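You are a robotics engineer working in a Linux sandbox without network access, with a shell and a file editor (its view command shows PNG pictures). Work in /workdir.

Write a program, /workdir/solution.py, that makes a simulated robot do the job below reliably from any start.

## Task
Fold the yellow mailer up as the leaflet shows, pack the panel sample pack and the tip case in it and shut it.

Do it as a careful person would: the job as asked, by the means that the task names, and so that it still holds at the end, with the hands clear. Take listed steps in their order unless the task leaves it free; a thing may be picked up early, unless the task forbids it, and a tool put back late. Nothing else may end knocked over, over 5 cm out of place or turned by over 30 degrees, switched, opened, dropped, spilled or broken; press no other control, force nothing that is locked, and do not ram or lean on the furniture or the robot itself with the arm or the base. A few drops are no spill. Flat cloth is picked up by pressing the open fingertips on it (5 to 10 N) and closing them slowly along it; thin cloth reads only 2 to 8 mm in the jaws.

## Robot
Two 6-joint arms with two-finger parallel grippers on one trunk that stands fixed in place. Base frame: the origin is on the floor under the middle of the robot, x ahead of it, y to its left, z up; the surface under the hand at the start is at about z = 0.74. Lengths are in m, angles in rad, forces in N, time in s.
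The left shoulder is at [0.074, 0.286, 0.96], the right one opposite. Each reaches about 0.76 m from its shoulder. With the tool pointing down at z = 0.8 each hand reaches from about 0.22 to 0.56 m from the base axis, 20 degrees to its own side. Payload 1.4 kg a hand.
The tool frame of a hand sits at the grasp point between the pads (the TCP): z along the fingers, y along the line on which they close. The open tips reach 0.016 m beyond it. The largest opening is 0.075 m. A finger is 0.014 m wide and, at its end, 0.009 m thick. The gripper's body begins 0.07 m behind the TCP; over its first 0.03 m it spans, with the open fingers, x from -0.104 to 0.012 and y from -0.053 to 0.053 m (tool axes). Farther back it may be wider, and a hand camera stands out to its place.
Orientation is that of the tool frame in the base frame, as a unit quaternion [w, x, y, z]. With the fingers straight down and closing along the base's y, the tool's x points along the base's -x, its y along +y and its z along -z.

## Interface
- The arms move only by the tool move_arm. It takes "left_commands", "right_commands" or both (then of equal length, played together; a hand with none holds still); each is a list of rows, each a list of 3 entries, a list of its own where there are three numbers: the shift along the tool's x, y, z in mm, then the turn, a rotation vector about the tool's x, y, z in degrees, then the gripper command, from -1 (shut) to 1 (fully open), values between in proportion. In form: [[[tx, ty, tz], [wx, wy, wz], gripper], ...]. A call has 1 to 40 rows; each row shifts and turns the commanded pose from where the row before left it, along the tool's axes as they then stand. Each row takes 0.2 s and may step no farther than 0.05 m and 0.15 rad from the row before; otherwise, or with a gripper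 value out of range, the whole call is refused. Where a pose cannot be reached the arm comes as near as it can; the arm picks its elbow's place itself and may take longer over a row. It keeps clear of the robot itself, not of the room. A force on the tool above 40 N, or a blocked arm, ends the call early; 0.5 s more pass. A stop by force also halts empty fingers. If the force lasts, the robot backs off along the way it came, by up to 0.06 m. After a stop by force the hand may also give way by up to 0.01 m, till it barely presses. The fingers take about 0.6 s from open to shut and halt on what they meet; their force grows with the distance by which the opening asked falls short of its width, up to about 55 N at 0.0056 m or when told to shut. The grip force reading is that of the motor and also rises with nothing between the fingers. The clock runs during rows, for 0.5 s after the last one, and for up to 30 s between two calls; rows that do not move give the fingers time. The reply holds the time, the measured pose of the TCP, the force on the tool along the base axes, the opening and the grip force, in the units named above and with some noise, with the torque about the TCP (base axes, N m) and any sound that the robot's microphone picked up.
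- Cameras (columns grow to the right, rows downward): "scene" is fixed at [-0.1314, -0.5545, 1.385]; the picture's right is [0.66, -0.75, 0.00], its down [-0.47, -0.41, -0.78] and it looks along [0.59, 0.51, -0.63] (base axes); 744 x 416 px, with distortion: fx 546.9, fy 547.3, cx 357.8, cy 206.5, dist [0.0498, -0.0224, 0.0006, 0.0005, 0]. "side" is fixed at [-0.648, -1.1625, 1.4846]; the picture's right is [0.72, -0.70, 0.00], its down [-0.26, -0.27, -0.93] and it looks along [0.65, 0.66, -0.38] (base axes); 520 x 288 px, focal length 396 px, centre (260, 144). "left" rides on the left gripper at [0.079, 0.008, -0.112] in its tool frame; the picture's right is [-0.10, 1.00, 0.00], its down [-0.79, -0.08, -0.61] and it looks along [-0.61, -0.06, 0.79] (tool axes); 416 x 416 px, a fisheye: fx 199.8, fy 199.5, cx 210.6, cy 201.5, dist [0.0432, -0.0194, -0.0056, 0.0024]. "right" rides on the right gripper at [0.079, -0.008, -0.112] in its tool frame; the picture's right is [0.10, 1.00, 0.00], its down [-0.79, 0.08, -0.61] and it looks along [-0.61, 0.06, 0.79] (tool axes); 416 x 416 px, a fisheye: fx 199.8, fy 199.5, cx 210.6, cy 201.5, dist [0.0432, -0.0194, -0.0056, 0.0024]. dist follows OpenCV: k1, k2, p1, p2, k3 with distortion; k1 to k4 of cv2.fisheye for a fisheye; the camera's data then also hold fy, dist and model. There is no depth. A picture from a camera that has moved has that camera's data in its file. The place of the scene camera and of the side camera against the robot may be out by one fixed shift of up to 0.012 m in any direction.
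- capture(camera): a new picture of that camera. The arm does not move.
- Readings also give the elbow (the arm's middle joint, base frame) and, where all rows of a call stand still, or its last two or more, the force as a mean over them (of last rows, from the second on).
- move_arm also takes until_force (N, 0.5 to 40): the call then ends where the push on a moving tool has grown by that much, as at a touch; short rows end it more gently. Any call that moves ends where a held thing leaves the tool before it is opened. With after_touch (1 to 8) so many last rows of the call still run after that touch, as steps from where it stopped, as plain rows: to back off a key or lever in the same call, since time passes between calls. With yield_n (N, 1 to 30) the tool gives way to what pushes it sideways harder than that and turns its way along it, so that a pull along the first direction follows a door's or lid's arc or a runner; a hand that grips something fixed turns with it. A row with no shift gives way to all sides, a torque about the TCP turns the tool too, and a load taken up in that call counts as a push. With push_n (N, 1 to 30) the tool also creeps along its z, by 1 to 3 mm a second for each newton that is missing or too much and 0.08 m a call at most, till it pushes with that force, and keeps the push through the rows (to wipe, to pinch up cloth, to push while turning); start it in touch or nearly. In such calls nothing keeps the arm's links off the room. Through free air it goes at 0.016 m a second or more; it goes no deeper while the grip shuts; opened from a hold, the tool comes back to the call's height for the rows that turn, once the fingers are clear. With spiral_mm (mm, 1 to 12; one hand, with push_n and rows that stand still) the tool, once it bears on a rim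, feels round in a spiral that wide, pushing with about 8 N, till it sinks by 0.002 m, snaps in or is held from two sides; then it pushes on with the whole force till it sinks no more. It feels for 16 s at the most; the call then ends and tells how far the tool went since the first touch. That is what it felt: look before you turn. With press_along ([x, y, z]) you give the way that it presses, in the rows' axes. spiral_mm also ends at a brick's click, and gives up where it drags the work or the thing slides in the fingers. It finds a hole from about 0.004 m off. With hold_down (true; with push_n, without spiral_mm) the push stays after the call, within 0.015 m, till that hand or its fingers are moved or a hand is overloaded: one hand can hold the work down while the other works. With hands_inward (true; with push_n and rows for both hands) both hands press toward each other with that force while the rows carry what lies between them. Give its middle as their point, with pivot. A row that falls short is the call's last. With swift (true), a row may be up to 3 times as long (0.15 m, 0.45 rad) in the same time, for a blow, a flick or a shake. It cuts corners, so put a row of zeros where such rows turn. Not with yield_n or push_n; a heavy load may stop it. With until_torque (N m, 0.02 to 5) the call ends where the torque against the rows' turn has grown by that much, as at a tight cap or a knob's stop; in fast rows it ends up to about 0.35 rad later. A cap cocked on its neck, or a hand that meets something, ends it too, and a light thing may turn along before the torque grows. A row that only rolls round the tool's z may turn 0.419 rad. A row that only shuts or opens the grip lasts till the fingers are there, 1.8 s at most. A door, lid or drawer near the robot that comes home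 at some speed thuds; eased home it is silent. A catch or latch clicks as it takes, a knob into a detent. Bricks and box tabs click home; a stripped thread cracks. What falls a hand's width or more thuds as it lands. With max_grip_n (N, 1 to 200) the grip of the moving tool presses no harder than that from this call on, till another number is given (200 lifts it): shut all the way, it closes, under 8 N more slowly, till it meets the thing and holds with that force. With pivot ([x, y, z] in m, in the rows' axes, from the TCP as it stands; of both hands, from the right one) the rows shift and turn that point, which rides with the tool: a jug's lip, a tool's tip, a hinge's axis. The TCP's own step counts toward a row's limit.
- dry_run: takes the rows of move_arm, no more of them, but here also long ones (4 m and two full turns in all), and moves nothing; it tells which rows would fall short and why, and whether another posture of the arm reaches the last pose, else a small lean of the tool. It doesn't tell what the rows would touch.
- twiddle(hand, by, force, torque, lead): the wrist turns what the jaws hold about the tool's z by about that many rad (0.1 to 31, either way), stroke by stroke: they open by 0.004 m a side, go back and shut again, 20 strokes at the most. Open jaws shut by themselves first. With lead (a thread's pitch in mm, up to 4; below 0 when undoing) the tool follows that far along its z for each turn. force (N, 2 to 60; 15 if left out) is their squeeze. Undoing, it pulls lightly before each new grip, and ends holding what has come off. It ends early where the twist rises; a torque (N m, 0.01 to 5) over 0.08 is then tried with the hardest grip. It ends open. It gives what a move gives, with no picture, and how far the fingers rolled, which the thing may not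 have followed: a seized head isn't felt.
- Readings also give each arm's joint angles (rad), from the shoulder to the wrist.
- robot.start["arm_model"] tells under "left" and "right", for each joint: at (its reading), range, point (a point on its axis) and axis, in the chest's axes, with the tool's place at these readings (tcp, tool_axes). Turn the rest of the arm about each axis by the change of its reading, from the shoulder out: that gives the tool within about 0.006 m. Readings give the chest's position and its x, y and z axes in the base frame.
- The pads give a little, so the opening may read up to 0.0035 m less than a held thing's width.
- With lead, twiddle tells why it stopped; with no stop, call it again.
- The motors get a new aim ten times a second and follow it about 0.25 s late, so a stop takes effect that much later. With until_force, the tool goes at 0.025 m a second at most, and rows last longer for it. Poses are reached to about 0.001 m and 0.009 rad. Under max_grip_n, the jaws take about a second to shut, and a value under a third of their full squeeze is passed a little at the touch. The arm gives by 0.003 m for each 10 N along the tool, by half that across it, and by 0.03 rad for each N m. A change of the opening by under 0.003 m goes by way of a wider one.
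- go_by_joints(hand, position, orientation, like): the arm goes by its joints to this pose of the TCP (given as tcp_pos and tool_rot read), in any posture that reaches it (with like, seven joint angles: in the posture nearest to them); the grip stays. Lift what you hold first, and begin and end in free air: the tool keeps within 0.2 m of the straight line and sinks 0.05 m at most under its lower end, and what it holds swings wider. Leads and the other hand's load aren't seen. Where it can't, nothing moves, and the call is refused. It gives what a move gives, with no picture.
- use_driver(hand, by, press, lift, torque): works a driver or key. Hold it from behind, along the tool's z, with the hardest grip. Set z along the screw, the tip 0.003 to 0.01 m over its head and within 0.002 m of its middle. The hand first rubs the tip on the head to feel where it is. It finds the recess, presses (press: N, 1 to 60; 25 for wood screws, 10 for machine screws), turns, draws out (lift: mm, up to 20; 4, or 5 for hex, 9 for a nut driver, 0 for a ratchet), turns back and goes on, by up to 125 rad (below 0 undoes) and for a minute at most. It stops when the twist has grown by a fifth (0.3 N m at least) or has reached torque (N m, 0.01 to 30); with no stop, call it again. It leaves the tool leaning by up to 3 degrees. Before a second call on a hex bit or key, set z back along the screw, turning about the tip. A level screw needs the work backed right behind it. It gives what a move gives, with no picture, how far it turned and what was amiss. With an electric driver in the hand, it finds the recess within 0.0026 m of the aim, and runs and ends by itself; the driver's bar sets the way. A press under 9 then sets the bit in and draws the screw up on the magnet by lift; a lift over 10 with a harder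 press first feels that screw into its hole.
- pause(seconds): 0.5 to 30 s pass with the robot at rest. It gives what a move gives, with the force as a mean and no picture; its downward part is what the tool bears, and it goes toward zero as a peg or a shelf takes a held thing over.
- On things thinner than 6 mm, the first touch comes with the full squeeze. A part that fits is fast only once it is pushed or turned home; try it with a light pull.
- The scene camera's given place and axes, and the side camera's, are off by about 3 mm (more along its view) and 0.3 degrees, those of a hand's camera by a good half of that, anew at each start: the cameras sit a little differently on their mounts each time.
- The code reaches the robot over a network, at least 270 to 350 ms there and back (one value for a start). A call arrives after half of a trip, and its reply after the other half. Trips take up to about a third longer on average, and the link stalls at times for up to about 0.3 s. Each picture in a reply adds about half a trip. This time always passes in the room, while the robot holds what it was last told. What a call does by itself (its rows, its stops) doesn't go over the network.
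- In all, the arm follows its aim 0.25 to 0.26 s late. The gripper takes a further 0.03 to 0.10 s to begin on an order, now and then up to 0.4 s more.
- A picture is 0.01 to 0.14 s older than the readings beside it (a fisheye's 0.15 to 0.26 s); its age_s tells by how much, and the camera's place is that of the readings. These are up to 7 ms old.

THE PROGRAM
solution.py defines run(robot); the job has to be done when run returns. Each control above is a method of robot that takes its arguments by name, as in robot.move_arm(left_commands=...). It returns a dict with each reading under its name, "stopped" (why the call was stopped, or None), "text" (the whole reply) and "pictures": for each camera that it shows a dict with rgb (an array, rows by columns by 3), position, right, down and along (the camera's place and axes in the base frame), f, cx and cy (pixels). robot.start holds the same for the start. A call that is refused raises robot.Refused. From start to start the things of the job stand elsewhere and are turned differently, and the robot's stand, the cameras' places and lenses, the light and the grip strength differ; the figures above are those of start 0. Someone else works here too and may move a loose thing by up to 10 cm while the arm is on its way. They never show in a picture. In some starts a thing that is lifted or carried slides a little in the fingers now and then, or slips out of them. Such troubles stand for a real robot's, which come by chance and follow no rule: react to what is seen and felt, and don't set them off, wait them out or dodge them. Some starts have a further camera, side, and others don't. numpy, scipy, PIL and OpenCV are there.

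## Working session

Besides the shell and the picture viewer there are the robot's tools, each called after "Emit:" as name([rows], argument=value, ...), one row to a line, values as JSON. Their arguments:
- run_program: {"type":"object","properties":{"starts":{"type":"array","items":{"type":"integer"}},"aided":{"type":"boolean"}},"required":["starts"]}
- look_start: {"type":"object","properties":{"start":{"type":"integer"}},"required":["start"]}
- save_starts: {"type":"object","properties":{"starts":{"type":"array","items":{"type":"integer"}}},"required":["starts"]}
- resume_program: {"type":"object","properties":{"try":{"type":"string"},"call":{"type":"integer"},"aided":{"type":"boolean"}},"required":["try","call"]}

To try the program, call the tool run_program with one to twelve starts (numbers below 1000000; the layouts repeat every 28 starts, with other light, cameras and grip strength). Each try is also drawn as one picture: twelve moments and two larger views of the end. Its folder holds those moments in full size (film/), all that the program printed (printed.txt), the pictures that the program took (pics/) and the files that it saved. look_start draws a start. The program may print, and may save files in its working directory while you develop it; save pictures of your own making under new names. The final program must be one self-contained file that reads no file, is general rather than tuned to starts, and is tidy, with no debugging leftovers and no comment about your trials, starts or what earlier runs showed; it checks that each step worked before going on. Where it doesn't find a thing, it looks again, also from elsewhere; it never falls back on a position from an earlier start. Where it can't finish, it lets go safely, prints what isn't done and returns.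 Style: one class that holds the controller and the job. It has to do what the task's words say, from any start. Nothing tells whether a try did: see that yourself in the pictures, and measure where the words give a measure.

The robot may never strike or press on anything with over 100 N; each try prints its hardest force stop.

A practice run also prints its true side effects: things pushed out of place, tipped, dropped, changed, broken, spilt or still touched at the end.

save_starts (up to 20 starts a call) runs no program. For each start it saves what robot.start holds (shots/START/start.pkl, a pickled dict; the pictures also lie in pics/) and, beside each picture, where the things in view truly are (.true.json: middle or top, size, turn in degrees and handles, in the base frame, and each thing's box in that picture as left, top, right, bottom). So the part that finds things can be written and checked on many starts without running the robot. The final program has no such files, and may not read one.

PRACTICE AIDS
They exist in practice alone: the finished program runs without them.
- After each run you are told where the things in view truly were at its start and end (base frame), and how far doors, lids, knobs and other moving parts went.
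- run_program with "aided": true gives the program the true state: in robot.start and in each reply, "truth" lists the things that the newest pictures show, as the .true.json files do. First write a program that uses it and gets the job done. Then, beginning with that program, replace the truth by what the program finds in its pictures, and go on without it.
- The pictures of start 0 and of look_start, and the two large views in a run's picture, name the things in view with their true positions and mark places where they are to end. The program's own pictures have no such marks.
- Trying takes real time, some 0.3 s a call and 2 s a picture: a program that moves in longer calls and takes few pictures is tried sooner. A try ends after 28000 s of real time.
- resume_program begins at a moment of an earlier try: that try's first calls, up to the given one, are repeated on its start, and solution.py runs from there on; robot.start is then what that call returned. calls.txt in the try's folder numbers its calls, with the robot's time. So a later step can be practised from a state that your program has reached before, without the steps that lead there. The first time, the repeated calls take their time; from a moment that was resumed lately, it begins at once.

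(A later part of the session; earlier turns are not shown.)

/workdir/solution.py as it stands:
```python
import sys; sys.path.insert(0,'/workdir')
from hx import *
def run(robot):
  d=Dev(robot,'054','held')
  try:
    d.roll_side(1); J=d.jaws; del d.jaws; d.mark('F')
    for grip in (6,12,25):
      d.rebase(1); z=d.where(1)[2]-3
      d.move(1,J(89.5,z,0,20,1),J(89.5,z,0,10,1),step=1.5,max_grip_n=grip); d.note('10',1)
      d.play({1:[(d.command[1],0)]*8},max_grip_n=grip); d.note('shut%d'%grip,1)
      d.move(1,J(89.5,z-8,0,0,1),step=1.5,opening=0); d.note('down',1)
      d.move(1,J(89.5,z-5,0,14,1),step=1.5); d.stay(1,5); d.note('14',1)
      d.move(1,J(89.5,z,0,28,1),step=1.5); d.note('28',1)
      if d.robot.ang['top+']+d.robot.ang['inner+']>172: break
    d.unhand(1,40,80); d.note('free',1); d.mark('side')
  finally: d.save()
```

```bash
cd /workdir && ls && wc -l src/*.py hx.py solution.py
```

```text
__pycache__
cal.pkl
cal1.py
cal2.py
cal3.py
cal4.py
cal6.pkl
cal_033_start18.pkl
cal_033_start9.pkl
cam.py
chk.py
d1.py
d2.py
d3.py
d4.py
d5.py
d6.py
design.py
dev.py
e1.py
flat.py
geo.py
guard.py
guard2.py
hand.py
handv.py
hx.py
job.py
last.sh
lib0.py
mask1.py
mk.sh
mont.py
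ov.py
pics
runs
shots
solution.py
src
start0
t1.py
t2.py
t3.py
t4.py
t5.py
t6.py
tmpl.py
tmpl2.py
v
  141 src/a_head.py
  105 src/b_kin.py
   77 src/c_card.py
  154 src/d_cam.py
   90 src/e_move.py
  354 src/f_fold.py
    7 src/z_tail.py
   94 hx.py
   16 solution.py
 1038 total
```

```bash
cd /workdir && cat src/a_head.py src/b_kin.py src/c_card.py
```

```text
"""Fold a roll-end mailer, pack two items in it and shut it, with two arms.

Lengths are in mm and angles in degrees unless a name says otherwise. The box frame sits
on the table under the middle of the mailer's floor, x to its right, y toward its lid.
The right hand works on the side x > 0 and the left hand on the side x < 0.
"""
import re
import time

import cv2
import numpy as np
from scipy import ndimage
from scipy.spatial.transform import Rotation

HAND = {-1: "left", 1: "right"}
END = {-1: "-", 1: "+"}
JOINTS = [0, 1, 3, 4, 5, 6]
UP = np.array([0.0, 0.0, 1.0])
TIP = 16.0
CARD = 2.7
TABLE_GUESS = 740.0


def mirrored(half):
    return half + [(-x, y) for x, y in half[::-1]]


# Panels of the flat blank: parent, direction away from the crease, place of the crease
# along that direction, outline. A name that ends in + or - tells the side of the box.
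PANELS = {
    "floor": (None, (0, 0), 0, mirrored([(88.2, -54), (88.2, 54)])),
    "front": ("floor", (0, -1), 54, mirrored([(4, -102.5), (9, -106), (11, -112.4), (85, -112.4), (85, -54)])),
    "back": ("floor", (0, 1), 54, mirrored([(85, 54), (85, 113.1)])),
    "lid": ("back", (0, 1), 113.1, mirrored([(77, 113.1), (77, 217.6)])),
    "tuck": ("lid", (0, 1), 217.6,
             mirrored([(72, 217.6), (72, 251), (70.5, 259), (66.2, 265.4), (60, 269.7), (52, 271.2)])),
}
EAR = [(85, 56.8), (131, 57), (134, 60), (134, 96.5), (110, 109.5), (85, 111)]
for _sign, _end in ((1, "+"), (-1, "-")):
    for _name, _parent, _crease, _outline in (
            ("front ear", "front", 85, [(x, -y) for x, y in EAR]),
            ("back ear", "back", 85, EAR),
            ("outer", "floor", 88.2, [(88.2, -55.3), (147.2, -55.3), (147.2, 55.3), (88.2, 55.3)]),
            ("top", "outer" + _end, 147.2, [(147.2, -51), (154.2, -51), (154.2, 51), (147.2, 51)]),
            ("inner", "top" + _end, 154.2,
             [(154.2, -51), (211, -48), (211, -38), (214, -36), (214, -20), (211, -18),
              (211, 18), (214, 20), (214, 36), (211, 38), (211, 48), (154.2, 51)]),
            ("wing", "lid", 77, [(77, 115.5), (95, 122.5), (105, 131), (115, 143), (126.3, 160),
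                                 (126.3, 194.5), (77, 211.8)])):
        PANELS[_name + _end] = (_parent, (_sign, 0), _crease, [(_sign * x, y) for x, y in _outline])
INDEX = {name: i for i, name in enumerate(PANELS)}

# Layout of the estimated state: per arm, its joints' offsets, sags and gains and the errors
# of its foot and of its camera's mount; the error of the picture in hand; the box's x, y, z
# and yaw; the angle of every crease.
ARM = {-1: slice(0, 30), 1: slice(30, 60)}
SHOT = slice(60, 66)
BOX = slice(66, 70)
FOLD = 70
ARM_SPREAD = ([.01, .015, .015, .035, .03, .04] + [1e-4, .0015, .004, .01, .006, 1e-4] + [.005, .005, .008, .012, .005, .002]
              + [9, 4, 4] + [.012] * 3 + [1.5] * 3 + [.003] * 3)
SHOT_SPREAD = [.6] * 3 + [.004] * 3


def turn(vector):
    """Rotation matrix of a rotation vector in radians."""
    angle = np.linalg.norm(vector)
    if angle < 1e-12:
        return np.eye(3)
    x, y, z = np.asarray(vector) / angle
    k = np.array([[0, -z, y], [z, 0, -x], [-y, x, 0]])
    return np.eye(3) + np.sin(angle) * k + (1 - np.cos(angle)) * k @ k


def turn_vector(rotation):
    return Rotation.from_matrix(rotation).as_rotvec()


def frame(rotation=np.eye(3), place=(0, 0, 0)):
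    pose = np.eye(4)
    pose[:3, :3], pose[:3, 3] = rotation, place
    return pose


def inverse(pose):
    return frame(pose[:3, :3].T, -pose[:3, :3].T @ pose[:3, 3])


def apply(pose, points):
    return np.asarray(points, float) @ pose[:3, :3].T + pose[:3, 3]


def raised(pose, height):
    return frame(place=UP * height) @ pose


def planar(x, y, z, yaw):
    return frame(turn(UP * np.radians(yaw)), (x, y, z))


def blend(a, b, share):
    rotation = a[:3, :3] @ turn(share * turn_vector(a[:3, :3].T @ b[:3, :3]))
    return frame(rotation, a[:3, 3] + share * (b[:3, 3] - a[:3, 3]))


def polar(angle):
    return np.array([np.cos(np.radians(angle)), np.sin(np.radians(angle))])


def wrap(angle):
    return (angle + 180) % 360 - 180


def tool(tip, facing, lean=(0, 0), across=0.0):
    """Pose of a hand that points down, with its fingertips at `tip`.

    `facing` is the heading of the side that carries the camera, `lean` tips the wrist toward
    (x, y) by that many degrees, and `across` moves the point meant along the jaws' line.
    """
    rotation = turn(np.cross(UP, np.radians([*lean, 0]))) @ turn(UP * np.radians(facing)) @ np.diag([1., -1, -1])
    return frame(rotation, np.asarray(tip, float) - rotation @ (0, across, TIP))


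class Unfinished(Exception):
    """Raised where the job cannot go on."""


class MailerJob:
    def __init__(self, robot):
        self.robot = robot
        self.reading = robot.start
        self.arms = {side: self.read_arm(robot.start["arm_model"][name]) for side, name in HAND.items()}
        self.command = {side: self.forward(side, self.joints(side)) for side in HAND}
        self.opening = {side: 75.0 for side in HAND}
        self.mounts = {side: [] for side in HAND}
        self.state = np.zeros(FOLD + len(PANELS))
        self.state[BOX] = 350, 0, TABLE_GUESS, -90
        spread = ARM_SPREAD * 2 + SHOT_SPREAD + [100, 100, 8, 50] + [.3] * len(PANELS)
        self.cov = np.diag(np.square(spread))
        self.build_card_model()
        self.setup()

    # ------------------------------------------------------------------ kinematics

    def read_arm(self, model):
        chest = frame(np.array(self.reading["chest axes"]).T, np.array(self.reading["chest position"]) * 1000)
        axes = np.array(model["axis"])[JOINTS] @ chest[:3, :3].T
        hand = frame(Rotation.from_matrix(np.array(model["tool_axes"]).T).as_matrix(), np.array(model["tcp"]) * 1000)
        return {"zero": np.array(model["at"])[JOINTS], "range": np.array(model["range"])[JOINTS],
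                "points": apply(chest, np.array(model["point"])[JOINTS] * 1000),
                "axes": axes / np.linalg.norm(axes, axis=1)[:, None], "hand": chest @ hand}

    def linkage(self, side, poses):
        """For any number of poses: the angles between the arm's links, and the places of its elbow and wrist."""
        arm = self.arms[side]
        foot, shoulder, elbow, knuckle, cross, flange = arm["points"]
        wrist = flange + arm["axes"][5] * ((cross - flange) @ arm["axes"][5])
        upper, fore, last = (np.linalg.norm(v) for v in (elbow - shoulder, knuckle - elbow, wrist - knuckle))
        wrist = poses[..., :3, :3] @ apply(inverse(arm["hand"]), wrist) + poses[..., :3, 3]
        heading = np.arctan2(wrist[..., 1] - foot[1], wrist[..., 0] - foot[0])
        out = np.stack([np.cos(heading), np.sin(heading), 0 * heading], -1)
        left, pointing = np.cross(UP, out), poses[..., :3, 2]
        pitch = np.arctan2((pointing * out).sum(-1), -pointing[..., 2]) - np.pi / 2
        shoulder = foot + out * np.linalg.norm((shoulder - foot)[:2]) + UP * (shoulder - foot)[2]
        far = ((wrist - shoulder) * out).sum(-1) - last * np.cos(pitch)
        high = (wrist - shoulder)[..., 2] - last * np.sin(pitch)
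        span = np.hypot(far, high)
        bend = np.arccos(np.clip((span ** 2 - upper ** 2 - fore ** 2) / (2 * upper * fore), -1, 1))
        rise = np.arctan2(high, far) + np.arctan2(fore * np.sin(bend), upper + fore * np.cos(bend))
        back = np.cross(left, pointing)
        roll = np.arctan2(-(poses[..., :3, 1] * back).sum(-1), (poses[..., :3, 0] * back).sum(-1))
        angles = [heading, rise, bend, pitch - rise + bend, np.arcsin((pointing * left).sum(-1)), roll]
        elbow = shoulder + upper * (out * np.cos(rise)[..., None] + UP * np.sin(rise)[..., None])
        return np.stack(angles, -1), elbow, wrist

    def postures(self, side, poses):
        """Joint angles for any number of poses, whether or not they are within the joints' ranges."""
        arm = self.arms[side]
        if "signs" not in arm:
            arm["angles"] = self.linkage(side, arm["hand"])[0]
            nudged = np.array([self.forward(side, arm["zero"] + .02 * step) for step in np.eye(6)])
            arm["signs"] = np.sign(np.diag(self.linkage(side, nudged)[0] - arm["angles"]))
        return arm["zero"] + arm["signs"] * (self.linkage(side, poses)[0] - arm["angles"])

    def joints(self, side):
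        return np.array(self.reading[HAND[side] + "_joint angles"])[JOINTS]

    def chain(self, side, joints):
        """Pose of the TCP, and the points and axes of the joints."""
        arm, pose, points, axes = self.arms[side], np.eye(4), [], []
        for point, axis, angle in zip(arm["points"], arm["axes"], joints - arm["zero"]):
            points.append(pose[:3, :3] @ point + pose[:3, 3])
            axes.append(pose[:3, :3] @ axis)
            rotation = turn(axis * angle)
            pose = pose @ frame(rotation, point - rotation @ point)
        return pose @ arm["hand"], np.array(points), np.array(axes)

    def forward(self, side, joints):
        return self.chain(side, joints)[0]

    def solve(self, side, goal, joints, margin=0.03):
        """Joint angles nearest to a pose, and by how much (about mm) they miss it."""
        low, high = self.arms[side]["range"].T
        miss = np.inf
        for _ in range(40):
            pose, points, axes = self.chain(side, joints)
            error = np.r_[goal[:3, 3] - pose[:3, 3], 200 * turn_vector(goal[:3, :3] @ pose[:3, :3].T)]
            before, miss = miss, np.linalg.norm(error)
            if miss < 0.02 or abs(before - miss) < 0.01:
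                break
            jacobian = np.vstack([np.cross(axes, pose[:3, 3] - points).T, 200 * axes.T])
            step = np.linalg.solve(jacobian.T @ jacobian + 30 * np.eye(6), jacobian.T @ error)
            joints = np.clip(joints + step * min(1, 0.4 / np.abs(step).max()), low + margin, high - margin)
        return joints, miss

    def weight_torques(self, side, joints):
        pose, points, axes = self.chain(side, joints)
        middles = [(points[1] + points[2]) / 2, (points[2] + points[3]) / 2, (points[3] + points[4]) / 2,
                   points[5], apply(pose, (-44, 0, -90))]
        torques = np.zeros(6)
        for link, (mass, middle) in enumerate(zip((1.5, 1.0, .45, .4, .6), middles), 2):
            lever = (middle - points[:link]) / 1000
            torques[:link] -= 9.8 * mass * (axes[:link, 0] * lever[:, 1] - axes[:link, 1] * lever[:, 0])
        return torques

    def arm_errors(self, side, joints, torques, state):
        """By how much the joints truly stand beyond their readings, and how the arm's foot is displaced."""
        errors, foot = state[ARM[side]], self.arms[side]["points"][0]
        tilt = turn(errors[21:24])
        return (errors[:6] + errors[6:12] * torques + errors[12:18] * (joints - (.6 * side, .9, 1.4, 1, 1.57, 0)),
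                frame(tilt, foot + errors[18:21] - tilt @ foot))

    def corrected(self, side, joints, torques, state):
        beyond, foot = self.arm_errors(side, joints, torques, state)
        return foot @ self.forward(side, joints + beyond)

    def true_pose(self, side):
        joints = self.joints(side)
        return self.corrected(side, joints, self.weight_torques(side, joints), self.state)

    def box(self, state=None):
        return planar(*(self.state if state is None else state)[BOX])

    def where(self, side, across=0.0):
        """Place of the fingertips in the box frame."""
        return apply(inverse(self.box()) @ self.true_pose(side), (0, across, TIP))

    # ------------------------------------------------------------------ model of the card

    def build_card_model(self):
        """A map of the blank's panels, samples along their edges and samples of their faces."""
        self.panel_map = np.full((800, 900), -1, np.int16)
        for i, (_, _, _, outline) in enumerate(PANELS.values()):
            cv2.fillPoly(self.panel_map, [np.int32(np.round((np.array(outline) + (225, 120)) * 2))], i)
        outlines = [(i, panel[3]) for i, panel in enumerate(PANELS.values())]
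        owners, points, normals = [], [], []
        for i, outline in outlines:
            corners = np.array(outline, float)
            spin = np.sign(cv2.contourArea(corners.astype("f4"), True))
            for a, b in zip(corners, np.roll(corners, -1, 0)):
                length = np.linalg.norm(b - a)
                count = int(length / 6 + .3)
                for k in range(count):
                    owners.append(i)
                    points.append([*(a + (b - a) * (k + .5) / count), CARD / 2])
                    normals.append([spin * (b - a)[1] / length, -spin * (b - a)[0] / length, 0])
        cut = list(self.panel_at(np.array(points) + np.array(normals)) < 0)
        for x, outward in ((79.3, 1), (83.7, -1), (-79.3, -1), (-83.7, 1)):
            for y in (-35, -29, -23, 23, 29, 35):
                owners.append(0)
                points.append([x, y, CARD / 2])
                normals.append([outward, 0, 0])
                cut.append(True)
        self.edge_owner, self.edge_point = np.array(owners), np.array(points)
        self.edge_normal, self.edge_cut = np.array(normals, float), np.array(cut)
        self.edge_slot = (self.edge_owner == 0) & self.edge_cut & (np.abs(self.edge_point[:, 1]) < 40)
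        grid = np.array([(x, y, CARD / 2) for x in np.arange(-204, 205, 17) for y in np.arange(-106, 270, 17)])
        self.face_point = grid[self.panel_at(grid) >= 0]
        self.face_owner = self.panel_at(self.face_point)

    def panel_at(self, flat):
        column, row = np.int32(np.round((np.clip(flat[..., :2], (-224, -119), (224, 279)) + (225, 120)) * 2)).T
        return self.panel_map[row, column].T

    def panel_frames(self, state):
        """For each panel, the map from the flat blank to the box frame."""
        frames = [np.eye(4)]
        for (parent, way, crease, _), angle in zip(list(PANELS.values())[1:], state[FOLD + 1:]):
            rotation = turn(np.radians(angle) * np.array([way[1], -way[0], 0]))
            pivot = np.array([way[0] * crease, way[1] * crease, CARD / 2])
            frames.append(frames[INDEX[parent]] @ frame(rotation, pivot - rotation @ pivot))
        return np.array(frames)

    @staticmethod
    def folded(frames, owners, flat):
        return np.einsum("nij,nj->ni", frames[owners, :3, :3], flat) + frames[owners, :3, 3]

    def first_hit(self, frames, eye, points, skip):
        """Share of the way from the eye to each point at which the sight line meets card."""
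        rotations = frames[:, :3, :3]
        eyes = np.einsum("pji,pj->pi", rotations, eye - frames[:, :3, 3])
        rays = np.einsum("pji,nj->pni", rotations, points - eye)
        share = (CARD / 2 - eyes[:, None, 2]) / (rays[..., 2] + 1e-9)
        panels = np.arange(len(frames))[:, None]
        meets = (self.panel_at(eyes[:, None] + share[..., None] * rays) == panels) & (share > 0) & (panels != skip)
        return np.where(meets, share, np.inf).min(0)

    def angle(self, name):
        return self.state[FOLD + INDEX[name]]

    def loosen(self, index, spread, value=None):
        """Forget how well one entry of the state is known, and perhaps set it."""
        if value is not None:
            self.state[index] = value
            self.cov[index], self.cov[:, index] = 0, 0
        self.cov[index, index] += spread ** 2

    def expect(self, name, angle, spread):
        self.loosen(FOLD + INDEX[name], spread, angle)

    def box_may_have_moved(self, shift, yaw):
        for offset, spread in ((0, shift), (1, shift), (3, yaw)):
            self.loosen(BOX.start + offset, spread)
```

```bash
cd /workdir && cat src/d_cam.py src/e_move.py
```

```text
    # ------------------------------------------------------------------ pictures

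    def snap(self, side):
        return self.make_shot(side, self.robot.capture(camera=HAND[side])["pictures"][HAND[side]])

    def make_shot(self, side, picture):
        """A hand camera's picture with all that is needed to measure in it."""
        joints = self.joints(side)
        axes = Rotation.from_matrix(np.c_[picture["right"], picture["down"], picture["along"]]).as_matrix()
        self.mounts[side].append(inverse(self.forward(side, joints)) @ frame(axes, np.array(picture["position"]) * 1000))
        rgb = picture["rgb"].astype("f4")
        shot = {"side": side, "joints": joints, "torques": self.weight_torques(side, joints), "rgb": rgb,
                "lens": picture, "mount": self.mount(side), "error": np.zeros(6)}
        shot["hidden"] = self.robot_mask(shot)
        chroma = np.minimum(rgb[..., 0], rgb[..., 1]) - rgb[..., 2]
        shot["card"] = (chroma > .3 * rgb.max(2) + 6) & (rgb[..., 0] > rgb[..., 1])
        shot["yellow"] = cv2.GaussianBlur(chroma, (0, 0), .6) / (np.median(chroma[shot["card"]]) if shot["card"].any() else 100)
        return shot

    def mount(self, side):
        mounts = np.array(self.mounts[side])
        return frame(Rotation.from_matrix(mounts[:, :3, :3]).mean().as_matrix(), mounts[:, :3, 3].mean(0))

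    def camera(self, shot, state=None, error=None):
        """True pose of a picture's camera in the base frame."""
        state = self.state if state is None else state
        side = shot["side"]
        hand = self.corrected(side, shot["joints"], shot["torques"], state)
        error = state[ARM[side]][24:] + (shot["error"] if error is None else error)
        return hand @ shot["mount"] @ frame(turn(error[3:]), error[:3])

    @staticmethod
    def project(shot, points):
        """Pixels of points given in the camera's frame."""
        lens = shot["lens"]
        radius = np.hypot(points[..., 0], points[..., 1]) + 1e-9
        theta = np.minimum(np.arctan2(radius, points[..., 2]), 1.35)
        scale = theta * np.polyval([*lens["dist"][::-1], 1], theta ** 2) / radius
        return points[..., :2] * scale[..., None] * (lens["f"], lens["fy"]) + (lens["cx"], lens["cy"])

    @staticmethod
    def lookup(image, pixels):
        column = np.clip(np.rint(pixels[..., 0]), 0, image.shape[1] - 1).astype(int)
        return image[np.clip(np.rint(pixels[..., 1]), 0, image.shape[0] - 1).astype(int), column]

    @staticmethod
    def hand_parts(side, opening):
        """Corners of the convex parts of a hand, in its tool frame."""
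        def slabs(*levels):
            return np.array([(x, y, z) for xs, ys, z in levels for x in xs for y in ys], float)
        parts = []
        for sign in (1, -1):
            near, mid, far = (sign * (opening / 2 + np.array([0, t])) for t in (5, 17, 23))
            parts.append(slabs(((-7, 6), near, TIP), ((-45, 10), mid, -35)))
            parts.append(slabs(((-45, 10), mid, -35), ((-85, 12), far, -68)))
        parts.append(slabs(((-104, 12), (-53, 53), -70), ((-104, 12), (-53, 53), -100)))
        parts.append(slabs(((-76, -12), (-32, 32), -100), ((-76, -12), (-32, 32), -215)))
        lens = (-8 * side - 14, -8 * side + 14)
        parts.append(slabs(((-20, 96), lens, -105), ((-20, 96), lens, -138)))
        return parts

    def robot_mask(self, shot):
        """Pixels that show the robot's hands or lie outside the lens's circle."""
        side, (rows, columns) = shot["side"], shot["rgb"].shape[:2]
        mask = np.ones((rows, columns), "u1")
        cv2.circle(mask, (columns // 2, rows // 2), int(.54 * rows), 0, -1)
        cv2.rectangle(mask, (0, 0), (columns - 1, rows - 1), 1, 3)
        width = {s: self.reading[HAND[s] + "_gripper_width"] * 1000 for s in HAND}
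        parts = [apply(inverse(shot["mount"]), part) for part in self.hand_parts(side, width[side])[:6]]
        view, points = inverse(self.camera(shot)), self.chain(-side, self.joints(-side))[1]
        parts += [apply(view @ self.true_pose(-side), part) for part in self.hand_parts(-side, width[-side])]
        ball = np.vstack([np.eye(3), -np.eye(3)]) * 48
        parts += [apply(view, np.vstack([points[k] + ball, points[k + 1] + ball])) for k in (1, 2, 3, 4)]
        for part in parts:
            dense = np.vstack([(part[:, None] * t + part[None] * (1 - t)).reshape(-1, 3) for t in (0, .25, .5)])
            dense = dense[dense[:, 2] > .2 * np.linalg.norm(dense, axis=1)]
            if len(dense):
                cv2.fillConvexPoly(mask, cv2.convexHull(np.int32(self.project(shot, dense))), 1)
        return cv2.dilate(mask, np.ones((5, 5), "u1")) > 0

    # ------------------------------------------------------------------ fitting the card to pictures

    def seen_edges(self, shot, state, error=None):
        """The edge samples that a picture should show: panels, flat places, pixels, outward normals."""
        view = inverse(self.camera(shot, state, error)) @ self.box(state)
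        eye, frames, owners = inverse(view)[:3, 3], self.panel_frames(state), self.edge_owner
        rotations = frames[owners, :3, :3]
        sight = eye - self.folded(frames, owners, self.edge_point)
        distance = np.linalg.norm(sight, axis=1)
        sight = np.einsum("nji,nj->ni", rotations, sight / distance[:, None])
        flat = self.edge_point + np.sign(sight[:, 2:]) * UP * CARD / 2
        points = self.folded(frames, owners, flat)
        outward = np.einsum("nij,nj->ni", rotations, self.edge_normal)
        along = np.cross(rotations[:, :, 2], outward)
        pixels = self.project(shot, apply(view, points))
        tangent = self.project(shot, apply(view, points + .1 * along)) - pixels
        normal = np.c_[-tangent[:, 1], tangent[:, 0]] / (np.linalg.norm(tangent, axis=1)[:, None] + 1e-9)
        normal *= np.sign(((self.project(shot, apply(view, points + .1 * outward)) - pixels) * normal).sum(1))[:, None]
        covered = self.first_hit(frames, eye, points - outward, owners) < 1
        backed = np.isfinite(self.first_hit(frames, eye, points + 3 * outward, owners))
        dark_rim = self.edge_cut & ((self.edge_normal * sight).sum(1) * CARD * shot["lens"]["f"] / distance > .8)
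        good = ~covered & (~backed | dark_rim | self.edge_slot) & (np.abs(sight[:, 2]) > .13)
        good &= ~self.lookup(shot["hidden"], pixels) & (points[:, 2] > -1)
        return owners[good], flat[good], pixels[good], normal[good]

    def edge_strength(self, shot, pixels, normals, reach):
        """Offsets along the normals, and how sharply the yellow ends at each of them."""
        offsets = np.arange(-reach - 1, reach + 1.01, .5)
        line = (pixels[:, None] + offsets[None, :, None] * normals[:, None]).astype("f4")
        yellow = cv2.remap(shot["yellow"], line[..., 0], line[..., 1], cv2.INTER_LINEAR)
        drop = (yellow[:, :-4] - yellow[:, 4:]) * (yellow[:, :-4] > .35)
        return offsets[2:-2], np.where(self.lookup(shot["hidden"], line[:, 2:-2]), 0, drop)

    def fit(self, shot):
        """Update the state from the card's edges in a picture. Gives the share of edges found."""
        for index, spread in zip(range(SHOT.start, SHOT.stop), SHOT_SPREAD):
            self.loosen(index, spread, 0)
        free = np.r_[ARM[shot["side"]], SHOT, BOX, FOLD + 1:len(self.state)]
        spreads, prior = np.sqrt(np.diag(self.cov)), np.linalg.inv(self.cov)
        state, information, found = self.state.copy(), prior, 0.0
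        for widest in (20, 14, 10, 7, 5, 3, 3):
            owners, flat, pixels, normals = self.seen_edges(shot, state, state[SHOT])
            if len(owners) < 12:
                return 0.0
            jacobian = np.zeros((len(owners), len(state)))
            points = self.folded(self.panel_frames(state), owners, flat)
            view = inverse(self.camera(shot, state, state[SHOT])) @ self.box(state)
            for index in free:
                nudged, step = state.copy(), 1e-3 * spreads[index]
                nudged[index] += step
                if index > FOLD:
                    moved = apply(view, self.folded(self.panel_frames(nudged), owners, flat))
                else:
                    moved = apply(inverse(self.camera(shot, nudged, nudged[SHOT])) @ self.box(nudged), points)
                jacobian[:, index] = ((self.project(shot, moved) - pixels) * normals).sum(1) / step
            reach = np.clip(2 + 3 * np.sqrt(((jacobian @ self.cov) * jacobian).sum(1)), 3, widest)
            offsets, drop = self.edge_strength(shot, pixels, normals, widest)
            weighted = np.minimum(drop, .3 + .3 * drop) * np.maximum(1 - .6 * (offsets / reach[:, None]) ** 2, 0)
            weighted[np.abs(offsets) > reach[:, None]] = 0
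            best = np.clip(weighted.argmax(1), 2, len(offsets) - 3)[:, None] + np.arange(-2, 3)
            near = np.maximum(np.take_along_axis(drop, best, 1), 0) ** 3 + 1e-9
            miss, strong = (near * offsets[best]).sum(1) / near.sum(1), weighted.max(1) > .1
            change = np.zeros(len(state))
            for _ in range(5):
                weights = strong / (1 + ((miss - jacobian @ change) / np.maximum(.7, reach / 4)) ** 2) / 1.5 ** 2
                information = prior + (jacobian.T * weights) @ jacobian
                change = np.linalg.solve(information, jacobian.T @ (weights * miss) + prior @ (self.state - state))
            state += change
            found = np.mean(strong & (np.abs(miss - jacobian @ change) < 1.2))
        if found > .5:
            cov = np.linalg.inv(information)
            self.state, self.cov, shot["error"] = state, (cov + cov.T) / 2, state[SHOT].copy()
        return found

    # ------------------------------------------------------------------ moving

    def at(self, tip, facing, lean=(0, 0), across=0.0):
        """A hand's pose in the base frame, from its pose at the box."""
        return self.box() @ tool(tip, facing, lean, across)

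    def posture(self, side, goal, margin=0.03):
        return self.solve(side, goal, self.postures(side, goal), margin)

    def aim(self, side, goal):
        """The pose to command so that the hand truly comes to the goal."""
        joints = self.posture(side, goal, -.05)[0]
        command = goal
        for _ in range(2):
            actual = self.corrected(side, joints, self.weight_torques(side, joints), self.state)
            command = self.forward(side, joints) @ inverse(actual) @ goal
            joints = self.solve(side, command, joints, -.05)[0]
        return command

    def rebase(self, side):
        """Take the measured pose for the commanded one; right only while the hand is free."""
        self.command[side] = self.forward(side, self.joints(side))

    def play(self, paths, **options):
        """Run lists of (commanded pose, opening), one a hand. Gives why it stopped early, or None."""
        length = max(len(path) for path in paths.values())
        paths = {side: path + path[-1:] * (length - len(path)) for side, path in paths.items()}
        for first in range(0, length, 40):
            rows = {}
            for side, path in paths.items():
                rows[HAND[side] + "_commands"] = []
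                for pose, self.opening[side] in path[first:first + 40]:
                    step, self.command[side] = inverse(self.command[side]) @ pose, pose
                    rows[HAND[side] + "_commands"].append([
                        step[:3, 3].tolist(), np.degrees(turn_vector(step[:3, :3])).tolist(),
                        float(np.clip(self.opening[side] / 37.5 - 1, -1, 1))])
            self.reading = self.robot.move_arm(**rows, **options)
            trouble = self.reading["stopped"] or next((k for k in self.reading if "out of reach" in k), None)
            if trouble:
                for side in paths:
                    self.rebase(side)
                return trouble
        return None

    def line(self, side, goals, step=10.0, opening=None):
        """Rows through the goals in straight lines. A goal may come with an opening of its own."""
        path, pose, width = [], self.command[side], self.opening[side] if opening is None else opening
        for goal in goals:
            goal, wanted = goal if isinstance(goal, tuple) else (goal, width)
            target = self.aim(side, goal)
            change = inverse(pose) @ target
            count = max(1, int(np.ceil(max(np.linalg.norm(change[:3, 3]) / step,
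                                           np.linalg.norm(turn_vector(change[:3, :3])) / .11))))
            path += [(blend(pose, target, k / count), width + (wanted - width) * k / count) for k in range(1, count + 1)]
            pose, width = target, wanted
        return path

    def move(self, side, *goals, step=10.0, opening=None, **options):
        return self.play({side: self.line(side, goals, step, opening)}, **options)

    def sweep(self, side, goals, opening=None):
        """Rows through the goals by the joints, for long moves in free air."""
        path, joints = [], self.joints(side)
        self.rebase(side)
        for goal in goals:
            target, start = self.posture(side, self.aim(side, goal))[0], joints
            for count in range(1, 80):
                poses = [self.forward(side, start + (target - start) * k / count) for k in range(count + 1)]
                steps = [inverse(a) @ b for a, b in zip(poses, poses[1:])]
                if all(np.linalg.norm(s[:3, 3]) < 36 and np.trace(s[:3, :3]) > 1 + 2 * np.cos(.13) for s in steps):
                    break
            path += [(pose, self.opening[side] if opening is None else opening) for pose in poses[1:] + poses[-1:]]
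            joints = target
        return path

    def travel(self, side, *goals, opening=None):
        return self.play({side: self.sweep(side, goals, opening)})

    def settle(self, side, goal, tolerance=1.0):
        """In free air, correct what the soft joints have left over."""
        for _ in range(3):
            self.rebase(side)
            if np.linalg.norm(apply(self.true_pose(side), (0, 0, TIP)) - apply(goal, (0, 0, TIP))) < tolerance:
                break
            self.move(side, goal)
        self.rebase(side)

    def wait(self, seconds):
        self.reading = self.robot.pause(seconds=seconds)
```

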